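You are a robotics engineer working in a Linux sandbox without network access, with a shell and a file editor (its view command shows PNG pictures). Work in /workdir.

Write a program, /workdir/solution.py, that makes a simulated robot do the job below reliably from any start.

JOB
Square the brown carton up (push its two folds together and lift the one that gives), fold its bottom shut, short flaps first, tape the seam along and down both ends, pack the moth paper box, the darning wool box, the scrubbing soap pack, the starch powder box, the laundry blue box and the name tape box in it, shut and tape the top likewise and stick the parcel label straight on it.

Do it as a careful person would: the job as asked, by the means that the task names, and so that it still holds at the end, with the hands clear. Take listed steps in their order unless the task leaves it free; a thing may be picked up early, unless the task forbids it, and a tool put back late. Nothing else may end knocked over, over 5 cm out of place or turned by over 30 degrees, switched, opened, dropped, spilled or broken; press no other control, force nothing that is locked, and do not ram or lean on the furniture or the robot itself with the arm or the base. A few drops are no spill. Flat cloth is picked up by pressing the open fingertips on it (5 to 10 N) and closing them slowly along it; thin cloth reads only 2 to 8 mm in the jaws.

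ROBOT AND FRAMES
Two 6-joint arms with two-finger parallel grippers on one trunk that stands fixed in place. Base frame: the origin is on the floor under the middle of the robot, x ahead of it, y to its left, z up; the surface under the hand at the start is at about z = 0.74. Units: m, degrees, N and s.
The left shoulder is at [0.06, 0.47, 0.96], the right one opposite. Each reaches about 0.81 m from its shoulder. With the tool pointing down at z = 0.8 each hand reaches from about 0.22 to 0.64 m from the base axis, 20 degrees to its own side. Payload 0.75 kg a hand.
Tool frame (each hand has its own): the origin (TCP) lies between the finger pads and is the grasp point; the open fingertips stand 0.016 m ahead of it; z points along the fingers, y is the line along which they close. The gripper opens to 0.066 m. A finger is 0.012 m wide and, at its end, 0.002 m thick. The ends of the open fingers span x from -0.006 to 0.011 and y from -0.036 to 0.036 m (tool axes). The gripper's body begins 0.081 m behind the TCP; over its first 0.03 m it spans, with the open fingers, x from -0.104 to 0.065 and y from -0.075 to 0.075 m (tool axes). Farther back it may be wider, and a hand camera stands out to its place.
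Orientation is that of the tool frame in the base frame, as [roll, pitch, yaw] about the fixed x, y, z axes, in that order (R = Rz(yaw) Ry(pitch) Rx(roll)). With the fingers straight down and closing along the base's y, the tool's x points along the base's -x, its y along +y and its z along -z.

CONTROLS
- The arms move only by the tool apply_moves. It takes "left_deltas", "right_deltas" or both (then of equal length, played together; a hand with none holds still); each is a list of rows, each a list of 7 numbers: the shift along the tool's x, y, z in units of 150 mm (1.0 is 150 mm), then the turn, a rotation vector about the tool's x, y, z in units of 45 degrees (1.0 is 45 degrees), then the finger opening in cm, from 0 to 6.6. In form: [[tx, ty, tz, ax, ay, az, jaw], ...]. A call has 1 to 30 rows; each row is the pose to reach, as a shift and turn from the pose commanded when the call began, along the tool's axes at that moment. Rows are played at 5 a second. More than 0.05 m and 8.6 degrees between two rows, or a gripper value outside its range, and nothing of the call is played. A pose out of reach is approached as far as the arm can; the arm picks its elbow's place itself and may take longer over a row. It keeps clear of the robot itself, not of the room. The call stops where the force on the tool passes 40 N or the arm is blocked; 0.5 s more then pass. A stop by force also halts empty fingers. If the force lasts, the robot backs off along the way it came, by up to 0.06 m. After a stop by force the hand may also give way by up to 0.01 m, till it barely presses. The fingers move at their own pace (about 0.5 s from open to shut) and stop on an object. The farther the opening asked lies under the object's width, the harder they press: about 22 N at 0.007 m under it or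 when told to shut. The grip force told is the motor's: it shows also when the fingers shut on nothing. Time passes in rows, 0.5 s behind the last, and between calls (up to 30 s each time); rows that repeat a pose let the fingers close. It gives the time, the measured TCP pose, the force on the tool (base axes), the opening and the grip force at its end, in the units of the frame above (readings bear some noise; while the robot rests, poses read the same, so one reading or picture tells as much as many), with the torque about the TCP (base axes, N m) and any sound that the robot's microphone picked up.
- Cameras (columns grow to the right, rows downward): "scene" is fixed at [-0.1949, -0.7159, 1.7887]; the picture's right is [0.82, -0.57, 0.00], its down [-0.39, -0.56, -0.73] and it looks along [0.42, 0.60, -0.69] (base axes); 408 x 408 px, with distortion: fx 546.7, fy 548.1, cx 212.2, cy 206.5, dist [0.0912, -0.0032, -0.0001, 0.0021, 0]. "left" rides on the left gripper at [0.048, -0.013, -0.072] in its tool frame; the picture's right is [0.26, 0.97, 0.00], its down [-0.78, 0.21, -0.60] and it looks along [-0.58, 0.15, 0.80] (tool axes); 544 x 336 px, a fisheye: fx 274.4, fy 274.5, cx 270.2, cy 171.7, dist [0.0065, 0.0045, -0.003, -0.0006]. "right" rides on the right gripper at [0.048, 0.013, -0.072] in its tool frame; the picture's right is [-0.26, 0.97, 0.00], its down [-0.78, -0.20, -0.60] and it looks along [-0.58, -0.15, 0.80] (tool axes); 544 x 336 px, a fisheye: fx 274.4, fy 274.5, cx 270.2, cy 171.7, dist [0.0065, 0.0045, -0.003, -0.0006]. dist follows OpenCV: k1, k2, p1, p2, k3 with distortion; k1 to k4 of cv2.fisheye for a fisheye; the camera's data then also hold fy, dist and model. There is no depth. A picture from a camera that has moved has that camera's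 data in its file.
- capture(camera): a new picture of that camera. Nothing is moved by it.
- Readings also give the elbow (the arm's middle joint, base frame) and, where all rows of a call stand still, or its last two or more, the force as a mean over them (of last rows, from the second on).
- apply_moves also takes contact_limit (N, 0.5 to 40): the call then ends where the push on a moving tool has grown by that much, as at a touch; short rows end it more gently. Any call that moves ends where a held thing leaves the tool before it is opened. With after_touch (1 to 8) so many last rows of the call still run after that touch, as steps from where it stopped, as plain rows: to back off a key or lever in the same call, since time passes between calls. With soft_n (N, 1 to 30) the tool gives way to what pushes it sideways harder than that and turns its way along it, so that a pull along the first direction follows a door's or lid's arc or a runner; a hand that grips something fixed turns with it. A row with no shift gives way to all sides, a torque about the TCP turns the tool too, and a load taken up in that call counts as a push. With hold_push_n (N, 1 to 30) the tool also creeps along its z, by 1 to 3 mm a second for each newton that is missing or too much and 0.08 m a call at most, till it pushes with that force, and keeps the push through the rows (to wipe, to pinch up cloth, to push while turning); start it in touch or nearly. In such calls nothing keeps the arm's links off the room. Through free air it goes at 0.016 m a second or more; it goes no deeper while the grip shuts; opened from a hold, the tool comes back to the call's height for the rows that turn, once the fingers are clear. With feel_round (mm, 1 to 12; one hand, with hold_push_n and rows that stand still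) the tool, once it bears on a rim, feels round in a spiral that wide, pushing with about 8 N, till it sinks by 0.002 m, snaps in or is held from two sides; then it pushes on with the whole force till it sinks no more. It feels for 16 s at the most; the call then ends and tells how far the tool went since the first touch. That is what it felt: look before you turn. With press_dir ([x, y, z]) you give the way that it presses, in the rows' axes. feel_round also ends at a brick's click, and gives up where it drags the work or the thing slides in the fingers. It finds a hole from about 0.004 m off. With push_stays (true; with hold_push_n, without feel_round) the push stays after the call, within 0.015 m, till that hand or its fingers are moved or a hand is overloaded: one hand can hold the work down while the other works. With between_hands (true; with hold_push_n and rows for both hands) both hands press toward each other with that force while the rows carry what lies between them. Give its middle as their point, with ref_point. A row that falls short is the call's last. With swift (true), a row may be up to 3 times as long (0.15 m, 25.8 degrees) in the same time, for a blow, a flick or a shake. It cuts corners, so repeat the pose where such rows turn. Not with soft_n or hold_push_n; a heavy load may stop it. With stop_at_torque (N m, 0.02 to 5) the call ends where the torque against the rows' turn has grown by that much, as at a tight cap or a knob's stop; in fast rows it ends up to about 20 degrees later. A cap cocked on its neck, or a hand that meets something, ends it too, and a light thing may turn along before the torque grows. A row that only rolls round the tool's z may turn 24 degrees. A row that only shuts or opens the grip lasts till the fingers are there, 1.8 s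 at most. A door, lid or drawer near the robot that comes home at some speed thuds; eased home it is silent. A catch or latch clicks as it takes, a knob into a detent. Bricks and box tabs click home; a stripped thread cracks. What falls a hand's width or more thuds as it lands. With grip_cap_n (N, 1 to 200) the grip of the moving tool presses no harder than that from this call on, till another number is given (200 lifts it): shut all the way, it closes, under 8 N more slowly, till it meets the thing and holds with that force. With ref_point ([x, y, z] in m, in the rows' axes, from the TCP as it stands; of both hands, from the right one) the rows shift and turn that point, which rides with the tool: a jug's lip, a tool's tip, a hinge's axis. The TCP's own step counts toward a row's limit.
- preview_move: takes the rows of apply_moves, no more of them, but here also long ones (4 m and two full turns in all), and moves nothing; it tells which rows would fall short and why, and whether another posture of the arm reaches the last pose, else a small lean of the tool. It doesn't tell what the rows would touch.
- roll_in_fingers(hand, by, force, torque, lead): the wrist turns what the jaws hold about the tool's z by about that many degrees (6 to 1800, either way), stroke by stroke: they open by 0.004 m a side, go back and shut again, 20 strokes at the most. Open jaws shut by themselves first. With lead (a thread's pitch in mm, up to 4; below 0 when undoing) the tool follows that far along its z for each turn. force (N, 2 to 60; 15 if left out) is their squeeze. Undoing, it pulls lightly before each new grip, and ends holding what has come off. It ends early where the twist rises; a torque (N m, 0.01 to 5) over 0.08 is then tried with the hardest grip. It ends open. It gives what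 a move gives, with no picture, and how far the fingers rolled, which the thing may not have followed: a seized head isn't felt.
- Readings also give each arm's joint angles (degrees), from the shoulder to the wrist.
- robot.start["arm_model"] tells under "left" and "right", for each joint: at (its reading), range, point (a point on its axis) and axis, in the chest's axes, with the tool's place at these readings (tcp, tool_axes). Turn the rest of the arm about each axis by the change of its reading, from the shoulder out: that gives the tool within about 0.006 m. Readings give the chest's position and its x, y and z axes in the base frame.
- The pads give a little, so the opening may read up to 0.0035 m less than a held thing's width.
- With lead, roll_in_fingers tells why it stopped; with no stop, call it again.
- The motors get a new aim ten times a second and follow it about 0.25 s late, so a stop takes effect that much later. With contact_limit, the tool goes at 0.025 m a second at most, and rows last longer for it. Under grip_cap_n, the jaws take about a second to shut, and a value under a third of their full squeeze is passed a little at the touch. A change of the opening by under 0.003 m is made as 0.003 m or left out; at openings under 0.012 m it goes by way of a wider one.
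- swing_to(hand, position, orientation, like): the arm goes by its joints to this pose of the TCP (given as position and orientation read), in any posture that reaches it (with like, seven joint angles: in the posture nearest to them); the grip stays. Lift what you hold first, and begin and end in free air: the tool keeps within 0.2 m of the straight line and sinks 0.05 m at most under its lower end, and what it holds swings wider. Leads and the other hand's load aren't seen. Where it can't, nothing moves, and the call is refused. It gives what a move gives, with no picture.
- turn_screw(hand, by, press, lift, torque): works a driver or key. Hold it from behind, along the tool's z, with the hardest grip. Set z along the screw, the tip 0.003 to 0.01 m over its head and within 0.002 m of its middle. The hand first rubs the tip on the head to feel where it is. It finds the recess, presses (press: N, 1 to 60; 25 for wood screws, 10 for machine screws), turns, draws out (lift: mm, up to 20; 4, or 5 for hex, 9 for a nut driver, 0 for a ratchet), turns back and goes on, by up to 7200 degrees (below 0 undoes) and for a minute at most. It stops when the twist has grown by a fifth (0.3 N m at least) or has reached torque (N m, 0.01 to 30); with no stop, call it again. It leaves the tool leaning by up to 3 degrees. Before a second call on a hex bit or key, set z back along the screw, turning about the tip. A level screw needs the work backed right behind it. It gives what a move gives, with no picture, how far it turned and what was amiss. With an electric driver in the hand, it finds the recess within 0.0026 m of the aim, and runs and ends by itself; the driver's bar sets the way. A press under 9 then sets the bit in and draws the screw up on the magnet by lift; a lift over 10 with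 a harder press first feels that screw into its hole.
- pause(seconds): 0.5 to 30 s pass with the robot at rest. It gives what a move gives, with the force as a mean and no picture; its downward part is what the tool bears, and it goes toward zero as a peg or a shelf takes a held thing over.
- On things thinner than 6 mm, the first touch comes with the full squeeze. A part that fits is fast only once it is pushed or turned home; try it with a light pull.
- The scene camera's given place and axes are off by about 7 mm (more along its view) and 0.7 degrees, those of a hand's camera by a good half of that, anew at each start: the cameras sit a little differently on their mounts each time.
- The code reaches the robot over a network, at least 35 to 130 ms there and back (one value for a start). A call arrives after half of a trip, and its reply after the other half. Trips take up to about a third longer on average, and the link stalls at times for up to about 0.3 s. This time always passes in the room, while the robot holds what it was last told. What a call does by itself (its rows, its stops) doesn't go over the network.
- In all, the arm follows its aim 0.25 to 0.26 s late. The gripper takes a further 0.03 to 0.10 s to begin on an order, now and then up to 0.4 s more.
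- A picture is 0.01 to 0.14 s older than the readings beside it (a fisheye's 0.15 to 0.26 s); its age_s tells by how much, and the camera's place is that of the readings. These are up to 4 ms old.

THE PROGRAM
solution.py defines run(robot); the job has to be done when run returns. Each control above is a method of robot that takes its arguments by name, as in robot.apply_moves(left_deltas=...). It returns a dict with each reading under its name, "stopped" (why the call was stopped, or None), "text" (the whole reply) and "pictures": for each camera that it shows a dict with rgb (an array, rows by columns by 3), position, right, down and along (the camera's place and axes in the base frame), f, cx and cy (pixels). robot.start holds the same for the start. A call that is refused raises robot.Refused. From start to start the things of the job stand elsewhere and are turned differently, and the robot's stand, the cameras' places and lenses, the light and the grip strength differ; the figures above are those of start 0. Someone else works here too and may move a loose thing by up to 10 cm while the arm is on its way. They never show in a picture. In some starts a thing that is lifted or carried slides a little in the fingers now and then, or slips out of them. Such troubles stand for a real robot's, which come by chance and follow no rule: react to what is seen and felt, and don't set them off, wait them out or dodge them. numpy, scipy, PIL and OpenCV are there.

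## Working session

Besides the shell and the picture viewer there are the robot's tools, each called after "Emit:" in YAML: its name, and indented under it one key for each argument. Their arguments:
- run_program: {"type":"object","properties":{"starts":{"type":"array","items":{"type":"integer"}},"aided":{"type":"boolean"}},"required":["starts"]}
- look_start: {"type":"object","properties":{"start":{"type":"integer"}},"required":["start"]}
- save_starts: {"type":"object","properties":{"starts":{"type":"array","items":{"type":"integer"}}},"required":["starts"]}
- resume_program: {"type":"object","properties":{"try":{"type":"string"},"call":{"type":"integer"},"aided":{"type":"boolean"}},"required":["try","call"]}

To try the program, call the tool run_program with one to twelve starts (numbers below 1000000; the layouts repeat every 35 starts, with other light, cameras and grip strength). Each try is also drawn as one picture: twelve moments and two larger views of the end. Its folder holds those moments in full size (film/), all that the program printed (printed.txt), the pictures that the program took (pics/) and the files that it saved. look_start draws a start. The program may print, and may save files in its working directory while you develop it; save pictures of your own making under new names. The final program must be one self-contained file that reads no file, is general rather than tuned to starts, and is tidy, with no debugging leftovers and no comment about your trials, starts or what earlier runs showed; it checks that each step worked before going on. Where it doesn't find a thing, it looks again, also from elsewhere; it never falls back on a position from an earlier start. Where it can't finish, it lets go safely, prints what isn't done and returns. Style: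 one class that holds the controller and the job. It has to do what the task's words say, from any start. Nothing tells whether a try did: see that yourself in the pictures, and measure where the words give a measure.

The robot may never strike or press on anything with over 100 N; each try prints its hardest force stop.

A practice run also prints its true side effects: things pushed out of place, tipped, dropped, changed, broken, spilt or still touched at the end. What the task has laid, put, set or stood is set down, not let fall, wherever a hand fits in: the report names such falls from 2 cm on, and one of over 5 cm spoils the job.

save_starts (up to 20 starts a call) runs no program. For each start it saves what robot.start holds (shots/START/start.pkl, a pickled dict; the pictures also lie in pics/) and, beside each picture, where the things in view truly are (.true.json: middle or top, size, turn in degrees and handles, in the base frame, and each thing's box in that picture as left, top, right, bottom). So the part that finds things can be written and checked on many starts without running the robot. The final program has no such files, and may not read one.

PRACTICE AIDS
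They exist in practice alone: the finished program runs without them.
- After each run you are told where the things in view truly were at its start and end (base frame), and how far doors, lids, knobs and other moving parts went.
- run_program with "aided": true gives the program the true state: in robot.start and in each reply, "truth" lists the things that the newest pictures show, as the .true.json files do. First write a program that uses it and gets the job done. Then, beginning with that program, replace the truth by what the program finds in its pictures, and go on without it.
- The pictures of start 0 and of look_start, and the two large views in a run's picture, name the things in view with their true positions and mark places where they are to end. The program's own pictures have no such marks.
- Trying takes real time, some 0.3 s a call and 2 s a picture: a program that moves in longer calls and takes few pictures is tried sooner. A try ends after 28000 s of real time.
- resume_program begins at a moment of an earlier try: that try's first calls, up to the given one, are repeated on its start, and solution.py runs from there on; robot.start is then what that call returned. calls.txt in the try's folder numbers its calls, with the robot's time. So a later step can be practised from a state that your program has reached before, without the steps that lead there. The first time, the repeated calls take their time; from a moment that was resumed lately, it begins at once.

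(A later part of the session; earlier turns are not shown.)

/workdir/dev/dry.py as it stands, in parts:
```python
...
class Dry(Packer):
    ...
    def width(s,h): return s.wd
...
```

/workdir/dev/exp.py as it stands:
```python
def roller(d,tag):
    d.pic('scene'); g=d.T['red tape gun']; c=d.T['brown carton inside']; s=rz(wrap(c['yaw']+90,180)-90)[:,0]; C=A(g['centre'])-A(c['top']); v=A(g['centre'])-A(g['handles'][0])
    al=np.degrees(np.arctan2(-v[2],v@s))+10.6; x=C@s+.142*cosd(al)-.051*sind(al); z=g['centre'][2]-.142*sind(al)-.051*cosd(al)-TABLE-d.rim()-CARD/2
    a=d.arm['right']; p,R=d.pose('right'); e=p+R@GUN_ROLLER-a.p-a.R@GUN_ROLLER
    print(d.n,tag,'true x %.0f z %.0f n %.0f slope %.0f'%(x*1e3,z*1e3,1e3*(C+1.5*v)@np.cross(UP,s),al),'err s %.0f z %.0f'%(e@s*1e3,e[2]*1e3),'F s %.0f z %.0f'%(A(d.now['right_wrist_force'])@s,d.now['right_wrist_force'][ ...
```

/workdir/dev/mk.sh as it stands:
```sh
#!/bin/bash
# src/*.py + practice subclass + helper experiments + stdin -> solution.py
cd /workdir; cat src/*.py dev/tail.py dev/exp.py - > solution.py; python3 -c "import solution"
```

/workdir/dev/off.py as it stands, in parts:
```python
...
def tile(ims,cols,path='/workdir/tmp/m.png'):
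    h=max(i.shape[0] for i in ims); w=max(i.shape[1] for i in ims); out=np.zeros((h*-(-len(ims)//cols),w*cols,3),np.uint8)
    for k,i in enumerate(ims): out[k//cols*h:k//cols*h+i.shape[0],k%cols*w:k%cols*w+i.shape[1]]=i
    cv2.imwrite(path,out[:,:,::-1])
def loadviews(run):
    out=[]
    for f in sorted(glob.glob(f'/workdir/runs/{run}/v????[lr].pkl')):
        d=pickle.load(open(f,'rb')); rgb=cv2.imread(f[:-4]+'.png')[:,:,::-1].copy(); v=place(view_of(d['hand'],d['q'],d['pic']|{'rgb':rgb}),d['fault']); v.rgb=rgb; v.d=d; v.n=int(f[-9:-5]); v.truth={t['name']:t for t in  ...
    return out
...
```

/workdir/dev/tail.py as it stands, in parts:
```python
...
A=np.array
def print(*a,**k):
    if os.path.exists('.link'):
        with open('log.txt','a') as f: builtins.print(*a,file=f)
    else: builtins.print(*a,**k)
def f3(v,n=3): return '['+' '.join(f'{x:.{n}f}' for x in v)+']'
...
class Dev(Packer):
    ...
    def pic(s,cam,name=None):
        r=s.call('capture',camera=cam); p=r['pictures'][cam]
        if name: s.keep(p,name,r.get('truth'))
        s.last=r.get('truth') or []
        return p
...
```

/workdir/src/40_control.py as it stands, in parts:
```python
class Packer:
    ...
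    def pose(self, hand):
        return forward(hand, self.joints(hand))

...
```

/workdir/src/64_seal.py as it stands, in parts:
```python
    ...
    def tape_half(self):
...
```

```bash
cd /workdir; cat src/66_pack.py src/90_run.py; cat dev/dry.py dev/data.py dev/off.py dev/logs.sh dev/mont.py
```

```text
    # ------------------------------------------------------------ packing

    def contains(self, views, name):
        """Whether an item's colour shows inside the open carton."""
        inside = set_down([resting(cuboid((LONG - 0.02, SHORT - 0.02, 0.04)))], *self.carton.pose)
        opening = set_down([cuboid((LONG, SHORT, 0.001), HEIGHT * UP)], *self.carton.pose)
        return sum((patches(view, ITEMS[name][0]).cells & (beyond(view, inside, view.rays) < 0)
                    & (beyond(view, opening, view.rays) < 0)).sum() for view in views) > 20

    def put_in(self, name):
        if not self.ready(name):
            self.make_room()
        easy, hand, grip = self.packing_choice(name, self.blocks[name])
        if easy < 0:
            raise Failed(f"the {name} is out of reach")
        self.take_item(name, hand, grip)
        block, (along, across, below) = self.blocks[name], SLOTS[name] * vec(-SIDE[hand], -SIDE[hand], 1)
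        height, flip = block.top - TABLE, rz(heading(grip.R[:, 2]))

        def at(x, share, z, tilt):
            turned = rx(np.copysign(tilt, across)) @ flip
            return self.at_carton(Aim(vec(x, share * across, z) + turned @ (grip.p - UP * height / 2), turned @ grip.R), hand)

        z = 2 * CARD + below + block.size[1] / 2 * sind(20) + height / 2 * cosd(20)
        path = [at(0.4 * along - 0.07, 0, 0.24, 0), at(0.4 * along - 0.02, 0.25, 0.225, 5), at(0.6 * along, 0.6, 0.16, 15),
                at(along, 1, z + 0.04 + 0.03 * (not below), 20), at(along, 1, z + 0.012, 20), at(along, 1, z, 20)]
        self.travel(**{hand: path})
        self.check_hold(hand, name)
        self.go(hand, path[1:5], step=0.015)
        self.lower(hand, path[5])
        self.release(hand, 100 * block.size[1] + 0.9)
        self.go(hand, path[3::-1], step=0.015)

    def pack(self):
        """Put the items in, one after the other, and see each lie inside."""
        views = self.spread_flaps()
        for name in [name for name in ITEMS if name in self.blocks]:
            tries = 0
            while not self.contains(views, name):
                if tries == 7:
                    raise Failed(f"the {name} is not in the carton")
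                self.attempt(self.put_in, name)
                views, tries = self.spread_flaps(), tries + 1
            del self.blocks[name]
            self.stranded.discard(name)

    # ------------------------------------------------------------ the label

    def label_place(self):
        """Where the label belongs: along the seam on the near flap, its gripped end to the right."""
        x, y, yaw = self.carton.pose
        return vec(*(rz(yaw) @ vec(0.04, -0.042, 0))[:2] + (x, y), yaw + 180)

    def plan_label(self):
        """The plainest pinch that both takes the label off the feeder and lays it on the carton."""
        below = self.blocks["carton"]._replace(top=TABLE + SHUT_HEIGHT - 0.012)
        pinches = itertools.product((0, 15, -15, 30, -30, 45, -45), (20, 30, 40, 50), (1, -1))
        pinches = sorted(pinches, key=lambda pinch: abs(pinch[0]) / 1.5 + pinch[1])
        for least, (skew, pitch, roll) in itertools.product((0.5, 0), pinches):
            if (merit("right", placed(label_way_off(skew, pitch, roll), *self.blocks[LABEL].pose), self.obstacles(LABEL, "feeder")) > least
                    and merit("right", placed(label_way_down(skew, roll), *self.label_place()), [below, *self.obstacles("carton")]) > least):
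                return skew, pitch, roll
        raise Failed("the label is out of reach")

    def take_label(self):
        self.withdraw("left")
        self.seek(LABEL)
        skew, pitch, roll = self.plan_label()
        before, pinch, *away = path = placed(label_way_off(skew, pitch, roll), *self.blocks[LABEL].pose)
        self.travel(right=[raised(before, 0.06), *path])
        self.go("right", before)
        self.settle("right")
        self.go("right", pinch, step=0.006)
        self.settle("right")
        self.grip("right", 0, 6, grip_cap_n=200)
        self.arm["right"].held = vec(*itertools.product((-0.04, 0.04), (-0.03 * roll,), (0.12,)))
        self.go("right", away[0]._replace(jaw=0), step=0.005)
        self.go("right", away[1]._replace(jaw=0), step=0.01)
        return label_way_down(skew, roll)

    def see_label(self, held):
        """How far the label, held above its place or lying on it, is off that place: x and y in its axes, and its turn."""
        x, y, yaw = self.label_place()
        view = self.look("left", vec(x, y, TABLE + SHUT_HEIGHT + 0.06 * held), 0.28, (20, 35))
        grip = vec(0.057 - 0.102 * cosd(36), 0, SHUT_HEIGHT + 0.102 * sind(36) + 0.04) if held else vec(-0.045, 0, SHUT_HEIGHT)

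        def shape(off):
            sheet = cuboid((*LABEL_SIZE, 0.0005), 0.045 * X) @ ry(off[3]).T + grip
            return set_down([sheet @ rz(off[2]).T + (*off[:2], 0)], x, y, yaw)

        score, off = fit([view], "white", shape, [vec(0, 0, turned, 36 * held) for turned in (0, -20, 20)],
                         vec(0.015, 0.015, 12, 8 if held else 0.5))
        if score < 0.65:
            raise Failed("the label is not " + ("in the fingers" if held else "on the carton"))
        return off[:3]

    def rub(self, strokes):
        """Press the label on with the left fingertips; each stroke is (from, to, across) in the label's axes."""
        def at(x, y, up=0.0, force=0.0):
            return placed(aim(vec(x, y, SHUT_HEIGHT + 0.002 + up), rz(180) @ leaning(30), TIP, 0, -force * UP), *self.label_place())

        for start, end, y in strokes:
            self.go("left", at(start, y, 0.015))
            self.settle("left")
            self.go("left", [at(start, y), at(start, y, -0.003, 7), at(end, y, -0.003, 7)], step=0.008)

    def stick_label(self):
        self.see_carton()
        path, (x, y, yaw) = self.take_label(), self.label_place()
        self.travel(right=placed(path, x, y, yaw))
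        self.settle("right")
        off = self.see_label(held=True)
        path = placed(path, *(vec(x, y, 0) - rz(yaw - off[2]) @ vec(*off[:2], 0))[:2], yaw - off[2])
        self.go("right", path[0])
        self.settle("right")
        self.go("right", path[1:], step=0.006)
        self.travel(left=[placed(aim(vec(0.05, 0, SHUT_HEIGHT + 0.05), rz(180) @ leaning(30), TIP, 0), x, y, yaw)])
        self.rub([(0.04, -0.01, 0)])
        self.release("right", 0.8)
        back = -unit(path[-1].R[:, 2] * (1, 1, 0))
        self.shift("right", 0.03 * back, step=0.005)
        self.shift("right", 0.08 * back + 0.06 * UP)
        self.shift("left", 0.03 * UP, push=ZERO)
        for across in (0.022, -0.022):
            self.rub([(0.048, -0.05, across)])
            self.shift("left", 0.03 * UP, push=ZERO)
        self.shift("left", 0.06 * UP)
        self.withdraw("right")
        if abs(self.see_label(held=False)[2]) > 5:
            print("The label is not straight.")

    # ------------------------------------------------------------ the job

    def return_gun(self):
        """Put the gun back where it was found; the parcel makes way if it has to."""
        home = self.gun_home
        if home.gap(self.blocks["carton"]) < 0.04:
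            self.bench = self.bench + (0, 0.08, 0)
            self.centre_carton()
        for _ in range(3):
            self.seek(GUN)
            gun = self.blocks[GUN]
            if np.linalg.norm(gun.centre - home.centre) < 0.025 and abs(wrap(gun.yaw - home.yaw)) < 12:
                return
            self.take_gun()
            self.put_gun(home)
        raise Failed("the tape gun is not back in its place")

    def run(self):
        steps = [("find the things", self.survey), ("make room", self.make_room), ("square the carton", self.square),
                 ("turn it bottom up", self.invert), ("fold the bottom", self.fold_flaps), ("tape the bottom", self.tape),
                 ("turn it upright", self.set_upright), ("pack it", self.pack),
                 ("fold the top", self.fold_flaps), ("tape the top", self.tape), ("stick the label on", self.stick_label),
                 ("put the tape gun back", self.return_gun)]
        try:
            while steps:
                self.insist(steps[0][1])
                steps.pop(0)
        except (Failed, self.robot.Refused) as trouble:
            print(f"Stopped: {trouble}. Not done: {', '.join(name for name, _ in steps)}.")
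        self.finish()

    def finish(self):
        """Let go of everything and take the hands away."""
        for step in (self.let_go, lambda: self.withdraw("left"), lambda: self.withdraw("right")):
            try:
                step()
            except (Failed, self.robot.Refused) as trouble:
                print(f"While clearing the hands: {trouble}.")


def run(robot):
    Packer(robot).run()
"""kinematic dry run on the true layouts"""
exec(open('/workdir/dev/off.py').read())
import inspect,time
EDGE=[.23,.26,.26,.25,.23,.27,.24,.23,.26,.26,.27,.2,.27,.23,.22,.26,.27,.32,.27,.2,.23,.23,.27,.28,.3,.26,.28,.25,.25,.31,.27,.25,.28,.29,.25]
MID=[.18,-.05,.07,.09,-.09,.01,.04,-.05,.07,-.07,-.04,.05,.09,-.07,-.07,0,0,-.07,.03,.09,-.07,-.02,.02,0,.15,0,.05,0,-.03,.02,.04,.13,.12,.03,-.1]
class Dry(Packer):
    def __init__(s,n):
        class Rb: start=start(n)
        Packer.__init__(s,Rb); T=things(n); s.w={}; s.rows=0; s.ev=[]; s.wd=0.066
        if 'brown carton' in T: t=T['brown carton']; c=A(t['centre'])+0.085*rz(t['yaw'])[:,0]
        else: t=T['brown carton inside']; c=A(t['top'])+0.085*rz(t['yaw'])[:,0]+0.045*rz(t['yaw'])[:,1]
        s.expect(pose=vec(*c[:2],t['yaw'])); S=rz(t['yaw'])[:,0]
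        s.blocks['table']=s.blocks['table']._replace(top=TABLE); s.bench=vec(0.38,0.015,-86)
        for k,(col,size) in ITEMS.items(): s.blocks[k]=Block(vec(*T[k]['centre'][:2],TABLE),T[k]['yaw'],size[:2],TABLE+size[2])
        l=T[LABEL]; s.accept(LABEL,Block(vec(*l['centre'][:2],TABLE),wrap(l['yaw']+90,180),LABEL_SIZE,TABLE+.075))
        g=T.get('red tape gun') or GUNS.get(n) or dict(centre=[min(.58,c[0]+.1+.2*S[0]),min(-.21,c[1]-.3)],yaw=0); s.blocks[GUN]=Block(vec(*g['centre'][:2],TABLE),g['yaw'],GUN_SIZE[:2],TABLE+.058)
        bx=max(0.7,*(T[k]['centre'][0]+.06 for k in ITEMS if abs(T[k]['centre'][1]-c[1])<.25),0); s.blocks['board']=Block(vec(bx+.15,c[1]),0,(.3,.42),BOARD_TOP)
        s.free=(MAP[...,0]>EDGE[n])&(np.abs(MAP[...,1]-MID[n])<.71); s.bench[0]=max(.38,EDGE[n]+.07)
        s.live=True; s.gun_home=s.blocks[GUN]
    live=False
    now=property(lambda s: dict(s._now,right_wrist_force=[0,0,9]),lambda s,v: setattr(s,'_now',v))
    def joints(s,h): return s.arm[h].q if s.live else Packer.joints(s,h)
    def width(s,h): return s.wd
    def where(s): return '/'.join([f.function for f in inspect.stack()[2:12] if f.function not in('move','go','shift','play','<module>','run','where','warn','touch','grip','<lambda>','note')][:2][::-1])
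    def warn(s,kind,val):
        k=s.where()+':'+kind; s.w[k]=min(s.w.get(k,9e9),val)
    def call(s,name,**kw): return dict(stopped=None,text='')
    def move(s,left=None,right=None,**kw):
        for h,p in zip(HANDS,(left,right)):
            for a in ([] if p is None else [p] if isinstance(p,Aim) else p):
                if a.p is not None and a.R is not None and stretch(h,a.p,a.R)>0.597: s.warn(h[0]+'reach',-round(stretch(h,a.p,a.R)*1000))
        return Packer.move(s,left,right,**kw)
    def play(s,tracks,**kw):
        f=s.where()
        for rows in zip(*tracks.values()):
            s.rows+=1
            for h,(q,jaw,push) in zip(tracks,rows):
                a=s.arm[h]
                if np.abs(q-a.q).max()>25: s.warn(h[0]+'jump',-round(np.abs(q-a.q).max()))
                if margin(q)<2: s.warn(h[0]+'lim%d'%(1+np.argmin(np.minimum(q-JOINT_MIN,JOINT_MAX-q))),round(margin(q)))
                a.q,a.jaw,a.push=q,jaw,push; a.p,a.R=forward(h,q)
            for h in tracks:
                for k,v in zip(['other','self',*s.blocks],s.room(h,s.arm[h].q)):
                    if k=='other': v+=0.025
                    if v<0 and not(k=='table' and 'gun' in f and 'travel' not in f) and not(k=='carton' and 'travel' not in f) and not(k==s.target and 'travel' not in f) and not(k=='table' and v>-.012) and not (k==s.target and len(s.arm[h].held)): s.warn(h[0]+'-'+k[:6],round(v*1000))
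    target=None
    def settle(s,*h,**k): pass
    def touch(s,h,by,limit=5): s.shift(h,by*0.5); return True
    def span(s): return 0.4 if s.arm['right'].p[2]>0.775 else 0.42
    def capture(s,h): return None
    def see_carton(s,walls=()):
        for h in HANDS: s.look(h,vec(*s.carton.pose[:2],(TABLE+s.blocks['carton'].top)/2),0.4,(25,40))
    def take(s,name,hand,grip,width,force):
        s.target=name; s.wd=width; Packer.take(s,name,hand,grip,width,force); s.ev.append(name[:3]+hand[0].upper())
    def rake(s,name,*a): s.target=name; s.ev.append('RAKE-%s-%s%d-%d'%(name[:3],a[0][0],a[2],a[3]*1000)); Packer.rake(s,name,*a)
    def twist_flat(s): s.ev.append('TWIST'); Packer.twist_flat(s)
    def make_room(s):
        Packer.make_room(s); s.ev+=['NOTREADY-'+n[:3] for n in ITEMS if n in s.blocks and not s.ready(n)]
    def taped(s): s.look("right", set_down([vec(0.08, 0, s.rim())], *s.carton.pose)[0], 0.3, (45, 55), (0, 20, 40)); return True
    done=()
    def contains(s,v,name): return name in s.done
    def put_in(s,name): Packer.put_in(s,name); s.done+=(name,)
    def see_label(s,held): s.look("left", vec(*s.label_place()[:2], TABLE + SHUT_HEIGHT + 0.06 * held), 0.28, (20, 35)); return ZERO
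    def plan_label(s): r=Packer.plan_label(s); s.ev.append('L%d/%d/%d'%r); s.target=LABEL; return r
def recognise(views,name,expected=None): return expected
GUNS={int(k):v for k,v in json.load(open('/workdir/dev/guns.json')).items()}|{8:dict(centre=[.44,-.24],yaw=2),5:dict(centre=[.593,-.318],yaw=-2),19:dict(centre=[.438,-.21],yaw=15),34:dict(centre=[.474,-.397],yaw=4),12:dict(centre=[.57,-.205],yaw=-5)}
if __name__=='__main__':
    steps=sys.argv[1].split(',')
    for n in map(int,sys.argv[2:]) if len(sys.argv)>2 else range(35):
        d=Dry(n); t=time.time(); d.travel(ASIDE,ASIDE); d.w={}
        try:
            for st in steps: eval("d."+st.replace(";",",")+("" if "(" in st else "()"))
        except Failed as e: d.ev.append('FAILED '+str(e))
        print(n,'%.0fs'%(time.time()-t),*d.ev,*[f'{k}={v}' for k,v in d.w.items()])
"""dev/data.py run first last: goals, errors and forces per play"""
import pickle,sys,glob
exec(open('/workdir/src/00_head.py').read()+open('/workdir/src/10_arm.py').read())
np.set_printoptions(precision=0,suppress=True,linewidth=200)
f=open(glob.glob('/workdir/runs/'+sys.argv[1]+'*/data.pkl')[0],'rb')
while True:
    try: d=pickle.load(f)
    except EOFError: break
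    if int(sys.argv[2])<=d['n']<=int(sys.argv[3]):
        p,R=forward(d['h'],d['q']); pm,Rm=forward(d['h'],d['qm']); i=lambda v:' '.join('%.0f'%x for x in v)
        print(d['n'],d['h'][0],d['rows'],'| goal',i(p*1000),'| err',i((pm-p)*1000),'| F',i(d['F']),'| push',i(d['push']),str(d['st'] or '')[11:50])
"""offline access to the program's pieces"""
import glob,json,pickle,sys
exec(''.join(open(f).read() for f in sorted(glob.glob('/workdir/src/*.py'))+['/workdir/dev/tail.py','/workdir/dev/exp.py']))
def start(n): return pickle.load(open(f'/workdir/shots/{n}/start.pkl','rb'))
def things(n):
    T={}
    for c in ('scene','left','right'):
        for t in json.load(open(f'/workdir/shots/{n}/pics/000_{c}.true.json'))['things']: T[t['name']]=t
    return T
def tile(ims,cols,path='/workdir/tmp/m.png'):
    h=max(i.shape[0] for i in ims); w=max(i.shape[1] for i in ims); out=np.zeros((h*-(-len(ims)//cols),w*cols,3),np.uint8)
    for k,i in enumerate(ims): out[k//cols*h:k//cols*h+i.shape[0],k%cols*w:k%cols*w+i.shape[1]]=i
    cv2.imwrite(path,out[:,:,::-1])
def loadviews(run):
    out=[]
    for f in sorted(glob.glob(f'/workdir/runs/{run}/v????[lr].pkl')):
        d=pickle.load(open(f,'rb')); rgb=cv2.imread(f[:-4]+'.png')[:,:,::-1].copy(); v=place(view_of(d['hand'],d['q'],d['pic']|{'rgb':rgb}),d['fault']); v.rgb=rgb; v.d=d; v.n=int(f[-9:-5]); v.truth={t['name']:t for t in d['truth']}; out.append(v)
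    return out
def draw(v,solids,colour=None,label=''):
    im=v.rgb.copy(); yy,xx=np.indices(im.shape[:2])
    if colour:
        for p in project(v,v.origin+patches(v,colour).border@v.axes.T).round().astype(int): im[min(p[1],335),min(p[0],543)]=(255,0,255)
    if len(solids):
        m=(beyond(v,solids,rays(v,np.stack([xx,yy],-1)))<0).reshape(im.shape[:2]); im[m&~shrunk(m,3)]=(0,255,255)
    cv2.putText(im,f'{v.n} {label}',(5,330),0,0.5,(255,255,0),1); return im

def topview(V,res=0.003,z=TABLE):
    X,Y=np.meshgrid(np.arange(0.98,0.1,-res),np.arange(0.85,-0.85,-res),indexing='ij'); P=np.stack([X,Y,np.full_like(X,z)],-1); st=[]
    for v in V:
        px=project(v,P).astype(np.float32); im=cv2.remap(v.rgb,px[...,0],px[...,1],cv2.INTER_LINEAR).astype(np.float32); im[~shows(v,'table',P)[1]]=np.nan; st.append(im)
    import warnings; warnings.simplefilter('ignore'); return np.nan_to_num(np.nanmedian(st,0)).astype(np.uint8)
#!/bin/bash
# logs of the newest run number (all starts); N = lines, R = run glob
cd /workdir; n=${R:-$(ls runs | sort | tail -1 | cut -d_ -f1)}; for R in runs/${n}*; do echo "== $R"; grep -v CHECKP $R/log.txt | sed 's/; the commanded pose.*//' | uniq | cut -c1-${W:-150} | tail -${N:-60}; grep -A12 Traceback $R/printed.txt | tail -8; done
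#!/usr/bin/env python3
"""mont.py out cols scale files..."""
import sys, cv2, numpy as np, os
def mont(out, cols, scale, files):
    ims=[]
    for f in files:
        im=cv2.imread(f)
        im=cv2.resize(im,None,fx=scale,fy=scale,interpolation=cv2.INTER_CUBIC if scale>1 else cv2.INTER_AREA)
        cv2.putText(im,os.path.basename(f)[:-4],(3,14),cv2.FONT_HERSHEY_SIMPLEX,0.5,(0,0,255),2)
        ims.append(im)
    h=max(i.shape[0] for i in ims); w=max(i.shape[1] for i in ims)
    rows=(len(ims)+cols-1)//cols
    M=np.zeros((rows*h,cols*w,3),np.uint8)
    for k,i in enumerate(ims):
        r,c=divmod(k,cols); M[r*h:r*h+i.shape[0],c*w:c*w+i.shape[1]]=i
    cv2.imwrite(out,M)
if __name__=='__main__':
    mont(sys.argv[1],int(sys.argv[2]),float(sys.argv[3]),sys.argv[4:])
```

```bash
cd /workdir; grep -n "contains\|put_in" runs/082_start5/log.txt | head -30; echo; awk '/stick_label/{f=1} f' runs/082_start5/log.txt | grep -v CHECKP | cut -c1-170 | head -40; python3 dev/data.py 082_start5 655 690
```

```text
78:  put_in moth paper box 358
83:  contains moth pap True ('[0.335 0.077 0.759]', 92.0, 0)
84:  put_in darning wool box 379
89:  contains darning  True ('[0.336 -0.024 0.762]', -90.0, 0)
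90:  put_in scrubbing soap pack 398
95:  contains scrubbin True ('[0.420 -0.030 0.764]', -89.0, 0)
96:  put_in starch powder box 419
101:  contains starch p True ('[0.334 -0.034 0.796]', 88.0, 0)
102:  put_in laundry blue box 438
107:  contains laundry  True ('[0.421 -0.028 0.796]', -87.0, 0)
108:  contains name tap True ('[0.585 0.244 0.753]', 147.0, 0)

--- stick_label call 639 t=1554
  carton 643 [0.375 0.019] -87 wall 90 [90 90 90 90] views 2
   T  C[0.460 0.029 0.792] yaw-87.0 tilt90 bato=90 bawa=91 frto=90 in[0.373 0.024 0.748] y-87 leto=90 lewa=89 rito=90 riwa=89
  see 646 parcel l ok [0.441 -0.503] 19 err [-5 -4] -0 
  label 659 True [0.001 -0.001 0.103]
Mishap: the label is not on the carton.
--- let_go call 685 t=1640
  carton 693 [0.413 -0.161] -78 wall 89 [90 90 90 90] views 2
   T  C[0.494 -0.136 0.792] yaw-77.0 tilt90 babo=90 bato=90 bawa=91 frto=90 in[0.410 -0.155 0.748] y-77 lebo=90 leto=90 lewa=89
  see 696 parcel l ok [0.392 -0.194] -78 err [15 13] -1 
Mishap: the label is out of reach.
--- let_go call 696 t=1661
  carton 704 [0.412 -0.162] -77 wall 89 [90 90 90 90] views 2
   T  C[0.494 -0.136 0.792] yaw-77.0 tilt90 bato=90 bawa=91 frto=90 in[0.410 -0.155 0.748] y-77 lebo=90 leto=90 lewa=89 rito=90
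  see 707 parcel l NONE
  see 709 parcel l NONE
  see 711 parcel l NONE
  see 713 parcel l ok [0.384 -0.206] -77 err [7 1] -0 
Stopped: the label is out of reach. Not done: stick the label on, put the tape gun back.
655 r 23 | goal 340 -63 954 | err -4 0 -1 | F -0 -1 0 | push 0 0 0 
656 r 2 | goal 340 -63 954 | err 4 -2 1 | F -2 -2 1 | push 0 0 0 
657 r 2 | goal 340 -63 954 | err 1 0 1 | F 1 0 1 | push 0 0 0 
658 l 19 | goal 326 98 1058 | err 1 2 -0 | F -1 0 -0 | push 0 0 0 
660 r 1 | goal 339 -64 954 | err 1 -0 -1 | F 4 2 -0 | push 0 0 0 
661 r 2 | goal 339 -64 954 | err -1 -0 2 | F -0 -0 -1 | push 0 0 0 
662 r 2 | goal 339 -64 954 | err -0 1 3 | F -2 -2 1 | push 0 0 0 
663 r 17 | goal 340 -83 861 | err -2 -1 1 | F 1 2 2 | push 0 0 0 
664 l 9 | goal 332 37 911 | err 2 -2 2 | F -1 2 0 | push 0 0 0 
665 l 2 | goal 333 27 878 | err 1 -2 3 | F -1 1 2 | push 0 0 0 
666 l 2 | goal 333 27 878 | err -1 2 -4 | F -0 1 1 | push 0 0 0 
667 l 2 | goal 333 27 878 | err -1 0 -0 | F 0 -0 -2 | push 0 0 0 
668 l 12 | goal 335 -23 860 | err 14 8 3 | F -1 11 13 | push 0 0 -7 
669 r 4 | goal 340 -83 861 | err 1 -6 -2 | F -1 -2 1 | push 0 0 0 
670 r 6 | goal 341 -113 861 | err -2 -0 1 | F 2 2 -2 | push 0 0 0 
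671 r 4 | goal 345 -193 921 | err -2 -1 2 | F 2 1 -2 | push 0 0 0 
672 l 3 | goal 335 -23 890 | err 0 1 1 | F 1 1 -1 | push 0 0 0 
673 l 3 | goal 310 34 878 | err -0 -0 -2 | F 1 -3 -1 | push 0 0 0 
674 l 2 | goal 310 34 878 | err 0 1 1 | F 1 -3 -1 | push 0 0 0 
675 l 18 | goal 315 -64 860 | err 8 5 3 | F -2 8 10 | push 0 0 -7 
676 l 3 | goal 315 -64 890 | err -1 -1 3 | F 0 0 -2 | push 0 0 0 
677 l 4 | goal 354 36 878 | err 2 1 2 | F 2 -3 -1 | push 0 0 0 
678 l 2 | goal 354 36 878 | err -0 2 -0 | F 1 -1 1 | push 0 0 0 
679 l 2 | goal 354 36 878 | err -1 -2 -1 | F -0 1 1 | push 0 0 0 
680 l 18 | goal 359 -61 860 | err 8 4 2 | F -0 9 11 | push 0 0 -7 
681 l 3 | goal 359 -61 890 | err -5 -3 0 | F -0 -0 -1 | push 0 0 0 
682 l 2 | goal 359 -61 950 | err -6 -3 1 | F 0 0 -1 | push 0 0 0 
683 r 17 | goal 296 -470 1079 | err -1 -1 3 | F -0 -1 -1 | push 0 0 0 
684 l 13 | goal 339 53 1026 | err -0 -0 -0 | F 3 -3 1 | push 0 0 0 
686 l 12 | goal 312 127 1080 | err -0 4 3 | F 0 -1 -2 | push 0 0 0 
688 r 13 | goal 354 -188 1026 | err 4 1 6 | F -3 -1 -1 | push 0 0 0 
690 l 10 | goal 403 225 1053 | err -0 -2 1 | F -4 1 -2 | push 0 0 0 
```

```bash
cd /workdir; cat runs/082_start5/calls.txt | sed -n '650,690p' | cut -c1-200; ls runs/082_start5 | head -20; ls runs/082_start5/film
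```

```text
650 1573.5 s apply_moves
651 1575.2 s apply_moves
652 1577.3 s apply_moves
653 1579.3 s apply_moves
654 1581.3 s apply_moves
655 1586.5 s apply_moves
656 1587.5 s apply_moves
657 1588.5 s apply_moves
658 1592.9 s apply_moves
659 1593.0 s capture
660 1594.1 s apply_moves
661 1595.0 s apply_moves
662 1596.1 s apply_moves
663 1600.1 s apply_moves
664 1603.2 s apply_moves
665 1604.2 s apply_moves
666 1605.2 s apply_moves
667 1606.2 s apply_moves
668 1609.2 s apply_moves
669 1610.8 s apply_moves
670 1612.6 s apply_moves
671 1614.1 s apply_moves
672 1615.3 s apply_moves
673 1616.5 s apply_moves
674 1617.5 s apply_moves
675 1621.7 s apply_moves
676 1622.9 s apply_moves
677 1624.3 s apply_moves
678 1625.3 s apply_moves
679 1626.3 s apply_moves
680 1630.5 s apply_moves
681 1631.7 s apply_moves
682 1632.7 s apply_moves
683 1636.8 s apply_moves
684 1640.0 s apply_moves
685 1640.1 s capture
686 1643.2 s apply_moves
687 1643.3 s capture
688 1646.6 s apply_moves
689 1646.7 s capture
690 1650.2 s apply_moves
c130.state
c142.state
c186.state
c234.state
c306.state
c342.state
c375.state
c394.state
c415.state
c434.state
c456.state
c460.state
c50.state
c521.state
c564.state
c639.state
c81.state
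calls.txt
data.pkl
film
00_0s.png
01_57s.png
02_105s.png
03_185s.png
04_261s.png
05_407s.png
06_577s.png
07_848s.png
08_991s.png
09_1233s.png
10_1446s.png
11_1698s.png
```

```bash
cd /workdir; cat > tmp/a.py <<'E'
exec(open('/workdir/dev/off.py').read())
V=[v for v in loadviews('082_start5') if 456<=v.n<=461]
ims=[]
for v in V:
    im=v.rgb.copy(); m=v.masks['red']; im2=im.copy(); im2[m]=(0,255,255); ims+=[im,im2]
tile(ims,2)
print([v.n for v in V])
E
python3 tmp/a.py
```

```text
[458, 460]
```

View /workdir/tmp/m.png

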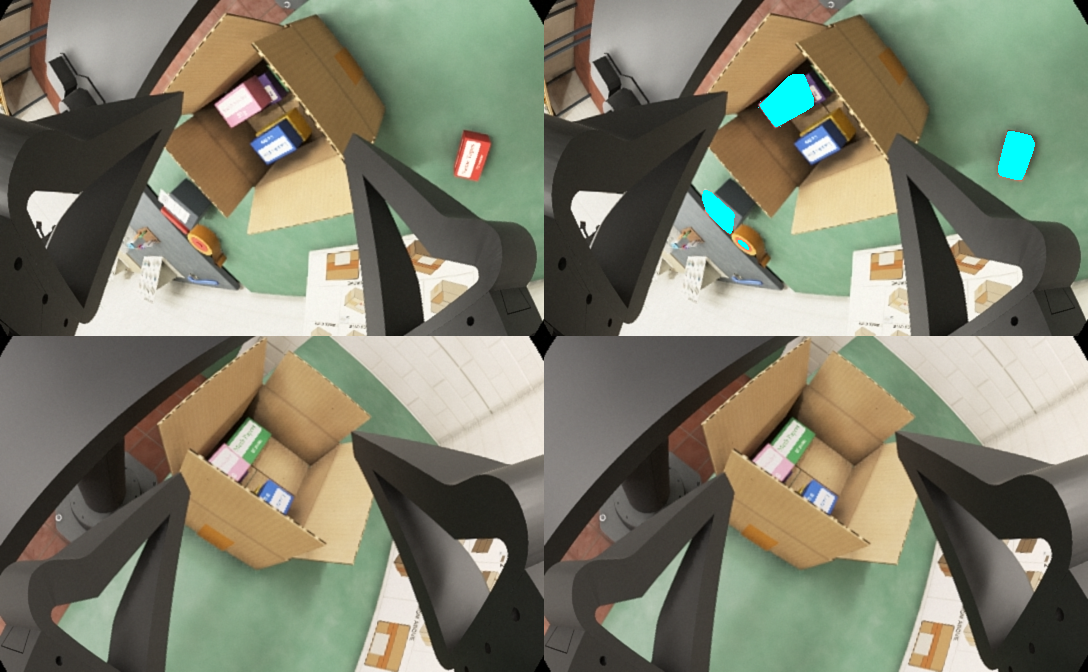

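```bash
cd /workdir; for s in 2 22; do echo == $s; grep -n -B8 -A6 thud runs/082_start$s/log.txt | grep -v CHECKP | cut -c1-200 | head -30; cat runs/082_start$s/printed.txt | tail -5 | cut -c1-300; done; ls runs/082_start2 | grep -v "^v\|state"
```

```text
== 2
63-   T  C[0.469 0.032 0.876] yaw93.0 tilt90 babo=90 bawa=91 frbo=90 in[0.382 0.028 0.921] y93 lebo=92 lewa=89 ribo=92 riwa=89
64-  see 424 tape gun NONE
65-  see 426 tape gun ok [0.391 -0.417] -43 err [4 -1] 1 
66-  >> 444 heard: rip
67-  >> 445 heard: rip
68-  >> 446 heard: rip, rip, rip
69-  >> 447 heard: rip
70-  >> 448 heard: snap
71:  >> 451 heard: thud | stopped in row 6 (right hand): the held thing left the tool; the commanded pose is now the measured one
72-Mishap: the right arm was held up on its way: stopped in row 6 (right hand): the held thing left the tool; the commanded pose is now the measured one.
73---- let_go call 451 t=1114
74-  carton 455 [0.379 0.036] -87 wall 90 [90 88 90 88] views 2
75-   T  C[0.466 0.040 0.876] yaw94.0 tilt90 babo=90 bawa=91 frbo=90 in[0.379 0.034 0.921] y94 lebo=92 lewa=89 ribo=92 riwa=89
76-  see 458 tape gun NONE
77-  see 460 tape gun NONE
== 22
36-  carton 255 [0.376 0.017] -84 wall 88 [53 88 53 88] views 2
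37-   T  C[0.292 0.013 0.876] yaw-83.0 tilt90 babo=53 bawa=92 frbo=53 in[0.378 0.023 0.921] y-83 lebo=91 lewa=88 ribo=92 riwa=88
39---- tape call 255 t=634
40---- tape_half call 255 t=634
41-  carton 259 [0.376 0.017] -84 wall 87 [53 88 53 88] views 2
42-   T  C[0.292 0.013 0.876] yaw-83.0 tilt90 babo=53 frbo=53 in[0.378 0.023 0.921] y-83 lebo=91 lewa=88 ribo=92 riwa=88
43-  see 262 tape gun ok [0.511 -0.632] -1 err [-6 -3] -1 
44:  >> 281 heard: thud | stopped in row 2 (right hand): the held thing left the tool; the commanded pose is now the measured one
45-Mishap: the tape gun slipped out.
46---- let_go call 285 t=691
47-  carton 290 [0.370 0.036] -84 wall 88 [54 88 54 88] views 2
48-   T  C[0.286 0.032 0.876] yaw-84.0 tilt90 babo=53 bawa=92 frbo=53 in[0.372 0.042 0.921] y-84 lebo=91 lewa=88 ribo=92 riwa=88
49-  see 293 tape gun NONE
50-  see 295 tape gun NONE
calls.txt
data.pkl
film
film.png
log.txt
pics
printed.txt
solution.py
```

```bash
cd /workdir; cat > tmp/a.py <<'E'
exec(open('/workdir/dev/off.py').read())
ims=[]
for r,ns in (('082_start2',(458,460,462)),('082_start22',(293,295,297))):
    V={v.n:v for v in loadviews(r) if v.n in ns}
    for n in ns:
        ims.append(V[n].rgb); print(r,n,V[n].truth.get('red tape gun'))
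tile([ims[i] for i in (0,3,1,4,2,5)],2)
E
python3 tmp/a.py; python3 dev/data.py 082_start22 262 285; python3 dev/data.py 082_start2 444 451; grep -n "see.*tape gun" runs/082_start2/log.txt | head -12
```

```text
082_start2 458 {'name': 'red tape gun', 'centre': [0.41, -0.332, 0.767], 'size': [0.307, 0.125, 0.058], 'yaw': 120.0, 'tilt': 176, 'foot_top_z': [0.727, 0.808], 'handles': [[0.442, -0.421, 0.761]]}
082_start2 460 {'name': 'red tape gun', 'centre': [0.41, -0.332, 0.767], 'size': [0.307, 0.125, 0.058], 'yaw': 120.0, 'tilt': 176, 'foot_top_z': [0.727, 0.808], 'handles': [[0.442, -0.421, 0.761]]}
082_start2 462 {'name': 'red tape gun', 'centre': [0.41, -0.332, 0.767], 'size': [0.307, 0.125, 0.058], 'yaw': 120.0, 'tilt': 176, 'foot_top_z': [0.727, 0.808], 'handles': [[0.442, -0.421, 0.761]]}
082_start22 293 {'name': 'red tape gun', 'centre': [0.457, -0.371, 0.806], 'size': [0.307, 0.125, 0.058], 'yaw': 120.0, 'tilt': 90, 'foot_top_z': [0.731, 0.881], 'handles': [[0.502, -0.451, 0.831]]}
082_start22 295 {'name': 'red tape gun', 'centre': [0.457, -0.371, 0.806], 'size': [0.307, 0.125, 0.058], 'yaw': 120.0, 'tilt': 90, 'foot_top_z': [0.731, 0.881], 'handles': [[0.502, -0.451, 0.831]]}
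082_start22 297 {'name': 'red tape gun', 'centre': [0.457, -0.371, 0.806], 'size': [0.307, 0.125, 0.058], 'yaw': 120.0, 'tilt': 90, 'foot_top_z': [0.731, 0.881], 'handles': [[0.502, -0.451, 0.831]]}
263 r 2 | goal 455 -649 801 | err -3 1 -3 | F -3 1 0 | push 0 0 0 
264 r 2 | goal 455 -649 801 | err 1 1 -3 | F -0 -1 -2 | push 0 0 0 
265 r 2 | goal 455 -649 801 | err -0 1 0 | F 3 -1 -3 | push 0 0 0 
266 r 7 | goal 455 -649 766 | err -3 2 -1 | F 1 -1 1 | push 0 0 0 
267 r 2 | goal 455 -649 766 | err 1 0 -1 | F -2 0 0 | push 0 0 0 
268 r 2 | goal 455 -649 766 | err -1 1 -2 | F 4 -3 -1 | push 0 0 0 
269 r 8 | goal 455 -649 766 | err -2 1 -1 | F 2 -2 1 | push 0 0 0 
270 r 9 | goal 455 -649 816 | err 1 -0 0 | F 0 1 -6 | push 0 0 0 
271 r 14 | goal 455 -649 976 | err -2 -0 0 | F 1 0 -6 | push 0 0 0 
272 l 20 | goal 366 100 1023 | err 1 -2 2 | F -2 2 -0 | push 0 0 0 
273 l 2 | goal 366 100 1023 | err -1 0 -0 | F 3 -2 0 | push 0 0 0 
274 l 19 | goal 366 100 938 | err -2 1 4 | F 0 -0 25 | push 0 0 -22 
275 r 27 | goal 405 -236 1174 | err -1 0 -4 | F 2 3 -4 | push 0 0 0 
276 r 4 | goal 402 -216 1066 | err 1 1 -0 | F 0 -1 -2 | push 0 0 0 
277 r 2 | goal 402 -216 1066 | err 0 0 -1 | F 2 2 -5 | push 0 0 0 
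278 r 5 | goal 400 -192 1066 | err -1 -1 0 | F -1 -7 -4 | push -1 6 0 
279 r 9 | goal 400 -192 1108 | err -3 2 -1 | F 0 -4 -7 | push -1 6 0 
280 r 2 | goal 402 -216 1108 | err -0 -2 1 | F 2 3 -3 | push 0 0 0 
282 l 1 | goal 366 100 938 | err 2 1 4 | F -4 4 25 | push 0 0 -22 
282 r 2 | goal 404 -218 1073 | err -0 -0 0 | F -0 -0 -0 | push 0 0 0 row 2 (right hand): the held thing left
283 r 7 | goal 399 -186 1066 | err -7 11 -1 | F -1 -3 0 | push -1 6 0 
284 r 9 | goal 399 -186 1108 | err -9 13 -0 | F 0 0 -2 | push -1 6 0 
285 r 2 | goal 402 -216 1108 | err -1 -1 -1 | F 1 2 2 | push 0 0 0 
444 r 16 | goal 308 -577 1024 | err 0 0 -1 | F 2 -2 -1 | push 0 0 0 
446 r 13 | goal 460 -432 988 | err 0 -0 -1 | F 0 -0 2 | push 0 0 0 
448 r 17 | goal 293 -448 994 | err -1 -3 3 | F 0 0 -1 | push 0 0 0 
450 r 15 | goal 471 -297 939 | err -1 1 -4 | F -0 0 0 | push 0 0 0 
2:  see 131 tape gun ok [0.534 -0.210] -7 err [5 2] 1 
17:  see 144 tape gun ok [0.534 -0.212] -6 err [5 0] 2 
53:  see 363 tape gun ok [0.390 -0.419] -44 err [3 -2] 1 
64:  see 424 tape gun NONE
65:  see 426 tape gun ok [0.391 -0.417] -43 err [4 -1] 1 
76:  see 458 tape gun NONE
77:  see 460 tape gun NONE
78:  see 462 tape gun NONE
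79:  see 464 tape gun NONE
80:  see 466 tape gun NONE
81:  see 468 tape gun NONE
82:  see 470 tape gun NONE
```

View /workdir/tmp/m.png

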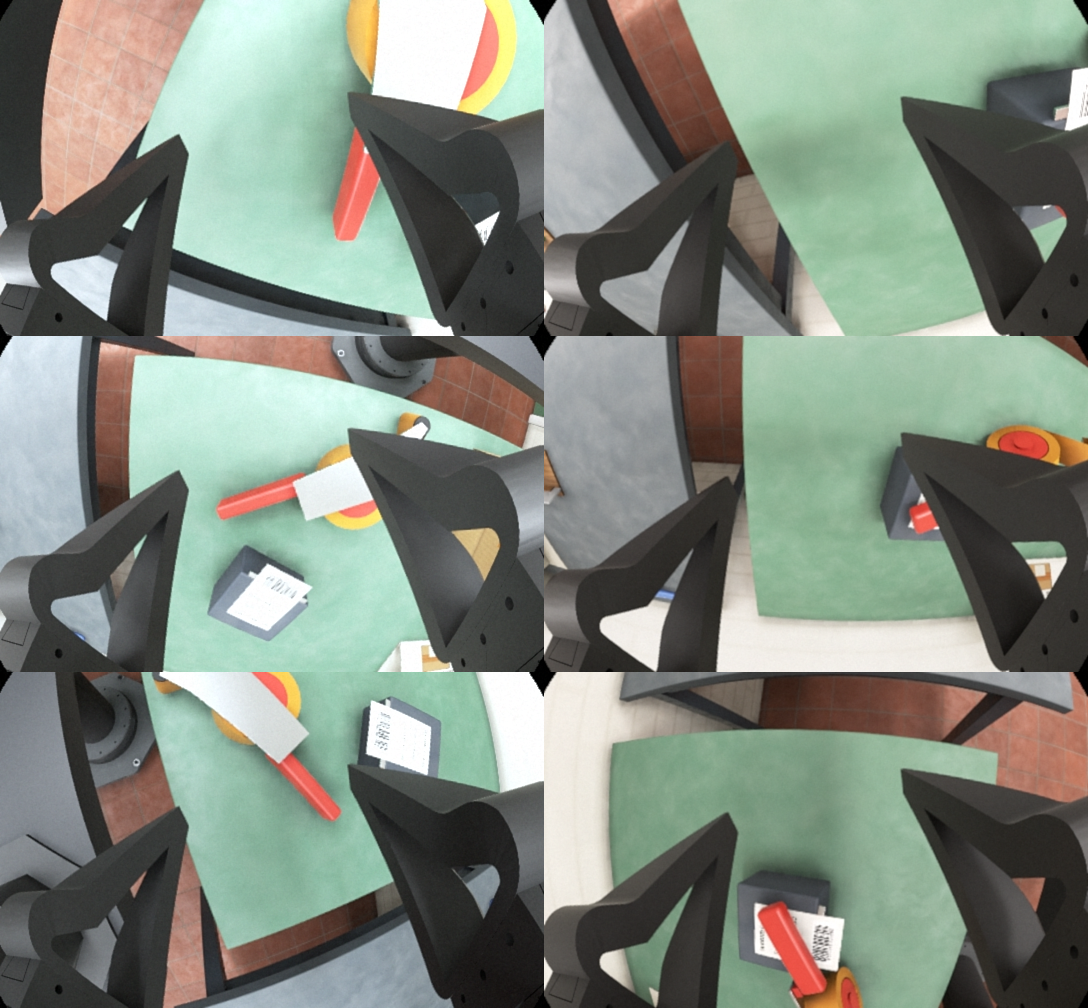

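```bash
cd /workdir; grep -l "thud\|slipped" runs/*/log.txt; grep -h "thud\|slipped" runs/*/log.txt | cut -c1-140; cat dev/exp.py; cat > /tmp/t.py <<'E'
E
dev/mk.sh <<'E'
class D2(Dev):
    def play(s,tracks,**kw):
        st=Dev.play(s,tracks,**kw)
        if 'right' in tracks and len(s.arm['right'].held):
            s.pic('right',f'g{s.n:03d}'); p,R=s.pose('right')
            t=[t for t in s.last if t['name']=='red tape gun']
            print(s.n,'t%.1f'%s.now['time'],'w%.1f'%(1000*s.width('right')),'gf',s.now['right_grip_force'],t and (f3((A(t[0]['centre'])-p)@R*1000,0),f3((A(t[0]['handles'][0])-p)@R*1000,0)))
        return st
def trial(robot):
    d=D2(robot,'082_start22/c255'); d.n=255; d.TRIES=1; d.tape_half()
E
```

```text
runs/058_start5/log.txt
runs/067_start22/log.txt
runs/072_start5/log.txt
runs/082_start2/log.txt
runs/082_start22/log.txt
  >> 405 heard: thud
Trying again: the name tape box slipped out.
  >> 170 heard: thud
  >> 451 heard: thud | stopped in row 6 (right hand): the held thing left the tool; the commanded pose is now the measured one
  >> 281 heard: thud | stopped in row 2 (right hand): the held thing left the tool; the commanded pose is now the measured one
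Mishap: the tape gun slipped out.
def roller(d,tag):
    d.pic('scene'); g=d.T['red tape gun']; c=d.T['brown carton inside']; s=rz(wrap(c['yaw']+90,180)-90)[:,0]; C=A(g['centre'])-A(c['top']); v=A(g['centre'])-A(g['handles'][0])
    al=np.degrees(np.arctan2(-v[2],v@s))+10.6; x=C@s+.142*cosd(al)-.051*sind(al); z=g['centre'][2]-.142*sind(al)-.051*cosd(al)-TABLE-d.rim()-CARD/2
    a=d.arm['right']; p,R=d.pose('right'); e=p+R@GUN_ROLLER-a.p-a.R@GUN_ROLLER
    print(d.n,tag,'true x %.0f z %.0f n %.0f slope %.0f'%(x*1e3,z*1e3,1e3*(C+1.5*v)@np.cross(UP,s),al),'err s %.0f z %.0f'%(e@s*1e3,e[2]*1e3),'F s %.0f z %.0f'%(A(d.now['right_wrist_force'])@s,d.now['right_wrist_force'][2]),'w %.1f'%(d.width('right')*1e3),d.heard,f3(c['top'][:2])); d.heard=[]
```

Emit:
resume_program:
  try: "082_start22"
  call: 255
  aided: true

```text
start 22: the program ran to its end; ended at 704 s after 44 calls; force stops 0; side effects: none; picture: runs/083_start22/film.png
truly, at the start (base frame, m): brown carton middle [0.393, 0.11, 0.742], turned -84.0 degrees; moth paper box middle [0.629, 0.399, 0.752], turned -114.0 degrees; brown carton inside top [0.349, 0.106, 0.828], turned -84.0 degrees; darning wool box middle [0.343, 0.349, 0.755], turned 153.0 degrees; scrubbing soap pack middle [0.455, 0.317, 0.757], turned 58.0 degrees; starch powder box middle [0.459, 0.475, 0.759], turned -84.0 degrees; laundry blue box middle [0.596, 0.5, 0.755], turned -176.0 degrees; name tape box middle [0.641, 0.158, 0.753], turned -128.0 degrees; parcel label middle [0.501, -0.456, 0.815], turned -89.0 degrees; brown carton back bottom flap middle [0.318, -0.068, 0.752], turned to 0.0 degrees (shut 90.0, open 0.0); brown carton front bottom flap middle [0.3, 0.101, 0.742], turned to 0.0 degrees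 (shut 90.0, open 0.0); brown carton left bottom flap middle [0.3, 0.136, 0.749], turned to 0.0 degrees (shut 90.0, open 0.0); brown carton back wall middle [0.411, -0.059, 0.752], turned to 178.0 degrees (shut 90.0, open 0.0); brown carton left wall middle [0.39, 0.145, 0.749], turned to 2.0 degrees (shut 90.0, open 0.0); brown carton back top flap middle [0.504, -0.049, 0.752], turned to 0.0 degrees (shut 90.0, open 0.0); brown carton front top flap middle [0.487, 0.12, 0.742], turned to 0.0 degrees (shut 90.0, open 0.0)
truly, at the end (base frame, m): brown carton middle [0.287, 0.02, 0.876], turned -85.0 degrees; moth paper box middle [0.629, 0.399, 0.752], turned -114.0 degrees; brown carton inside top [0.373, 0.028, 0.921], turned -85.0 degrees; darning wool box middle [0.329, 0.421, 0.755], turned -160.0 degrees; scrubbing soap pack middle [0.455, 0.317, 0.757], turned 58.0 degrees; starch powder box middle [0.459, 0.475, 0.759], turned -84.0 degrees; laundry blue box middle [0.596, 0.5, 0.755], turned -176.0 degrees; name tape box middle [0.359, 0.542, 0.753], turned 164.0 degrees; parcel label middle [0.501, -0.456, 0.815], turned -89.0 degrees; brown carton left bottom flap middle [0.365, 0.103, 0.923], turned to 90.9 degrees (shut 90.0, open 0.0); brown carton front bottom flap middle [0.321, 0.023, 0.953], turned to 53.4 degrees (shut 90.0, open 0.0); brown carton back bottom flap middle [0.426, 0.026, 0.953], turned to 53.4 degrees (shut 90.0, open 0.0); brown carton left wall middle [0.362, 0.146, 0.876], turned to 87.7 degrees (shut 90.0, open 0.0); brown carton right bottom flap middle [0.383, -0.054, 0.922], turned to 92.0 degrees (shut 90.0, open 0.0); brown carton back wall middle [0.46, 0.03, 0.876], turned to 92.3 degrees (shut 90.0, open 0.0); brown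 carton right wall middle [0.385, -0.097, 0.876], turned to 87.7 degrees (shut 90.0, open 0.0)
truly, parts that move: brown carton back bottom flap turns from 90 (shut) to 0 (open) degrees: 0 at the start, -49 to 90.3 on the way, 53.4 at the end; brown carton front bottom flap turns from 90 (shut) to 0 (open) degrees: 0 at the start, -53.2 to 90.3 on the way, 53.4 at the end; brown carton left bottom flap turns from 90 (shut) to 0 (open) degrees: 0 at the start, 0 to 149.4 on the way, 90.9 at the end; brown carton back wall turns from 90 (shut) to 0 (open) degrees: 178 at the start, 45 to 178 on the way, 92.3 at the end; brown carton left wall turns from 90 (shut) to 0 (open) degrees: 2 at the start, 2 to 135 on the way, 87.7 at the end; brown carton back top flap turns from 90 (shut) to 0 (open) degrees: 0 at the start, -1.6 to 0.3 on the way, 0.3 at the end; brown carton front top flap turns from 90 (shut) to 0 (open) degrees: 0 at the start, 0 to 2.6 on the way, 1.1 at the end; brown carton left top flap turns from 90 (shut) to 0 (open) degrees: 0 at the start, 0 to 0 on the way, 0 at the end
```

```bash
cd /workdir; cat runs/083_start22/log.txt | cut -c1-170; python3 dev/mont.py tmp/m.png 4 0.5 runs/083_start22/g*.png
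```

```text
  carton 259 [0.376 0.017] -84 wall 88 [53 88 53 88] views 2
   T  C[0.292 0.013 0.876] yaw-83.0 tilt90 babo=53 frbo=53 in[0.378 0.023 0.921] y-83 lebo=91 lewa=88 ribo=92 riwa=88
  see 262 tape gun ok [0.510 -0.632] -1 err [-7 -3] -1 
271 t655.9 w21.7 gf 32.8 ('[-59 20 13]', '[31 3 -10]')
273 t659.3 w21.6 gf 33.2 ('[-53 21 38]', '[20 3 -21]')
279 t676.2 w21.6 gf 32.5 ('[-48 16 42]', '[26 -1 -17]')
281 t677.7 w21.6 gf 33.2 ('[-48 16 41]', '[26 -0 -17]')
283 t678.7 w21.6 gf 32.7 ('[-47 16 41]', '[25 -1 -17]')
285 t679.7 w21.6 gf 33.3 ('[-47 16 42]', '[25 -1 -17]')
287 t681.3 w21.7 gf 33.1 ('[-47 17 42]', '[25 -2 -18]')
  >> 288 heard: rip
289 t683.8 w21.9 gf 32.9 ('[-47 19 42]', '[24 -2 -17]')
  >> 290 heard: snap
292 t691.5 w34.0 gf 32.7 ('[-92 77 32]', '[-32 18 -10]')
294 t695.2 w16.2 gf 33.9 ('[-119 17 62]', '[-46 0 2]')
296 t697.2 w16.2 gf 32.8 ('[-119 16 63]', '[-47 -1 3]')
  >> 298 stopped in row 20 (right hand): the held thing left the tool; the commanded pose is now the measured one
299 t704.4 w0.0 gf 17.3 []
CRASH Traceback (most recent call last):
  File "solution.py", line 1981, in run
    try: trial(robot)
  File "solution.py", line 1997, in trial
    d=D2(robot,'082_start22/c255'); d.n=255; d.TRIES=1; d.tape_half()
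  File "solution.py", line 1658, in tape_half
    self.put_gun(place)
  File "solution.py", line 1204, in put_gun
    self.travel(right=path)
  File "solution.py", line 1967, in travel
    return Packer.travel(s,*a,**k)
  File "solution.py", line 919, in travel
    raise Failed(f"the {hand} arm was held up on its way: {stopped}")
<run_path>.Failed: the right arm was held up on its way: stopped in row 20 (right hand): the held thing left the tool; the commanded pose is now the measured one
```

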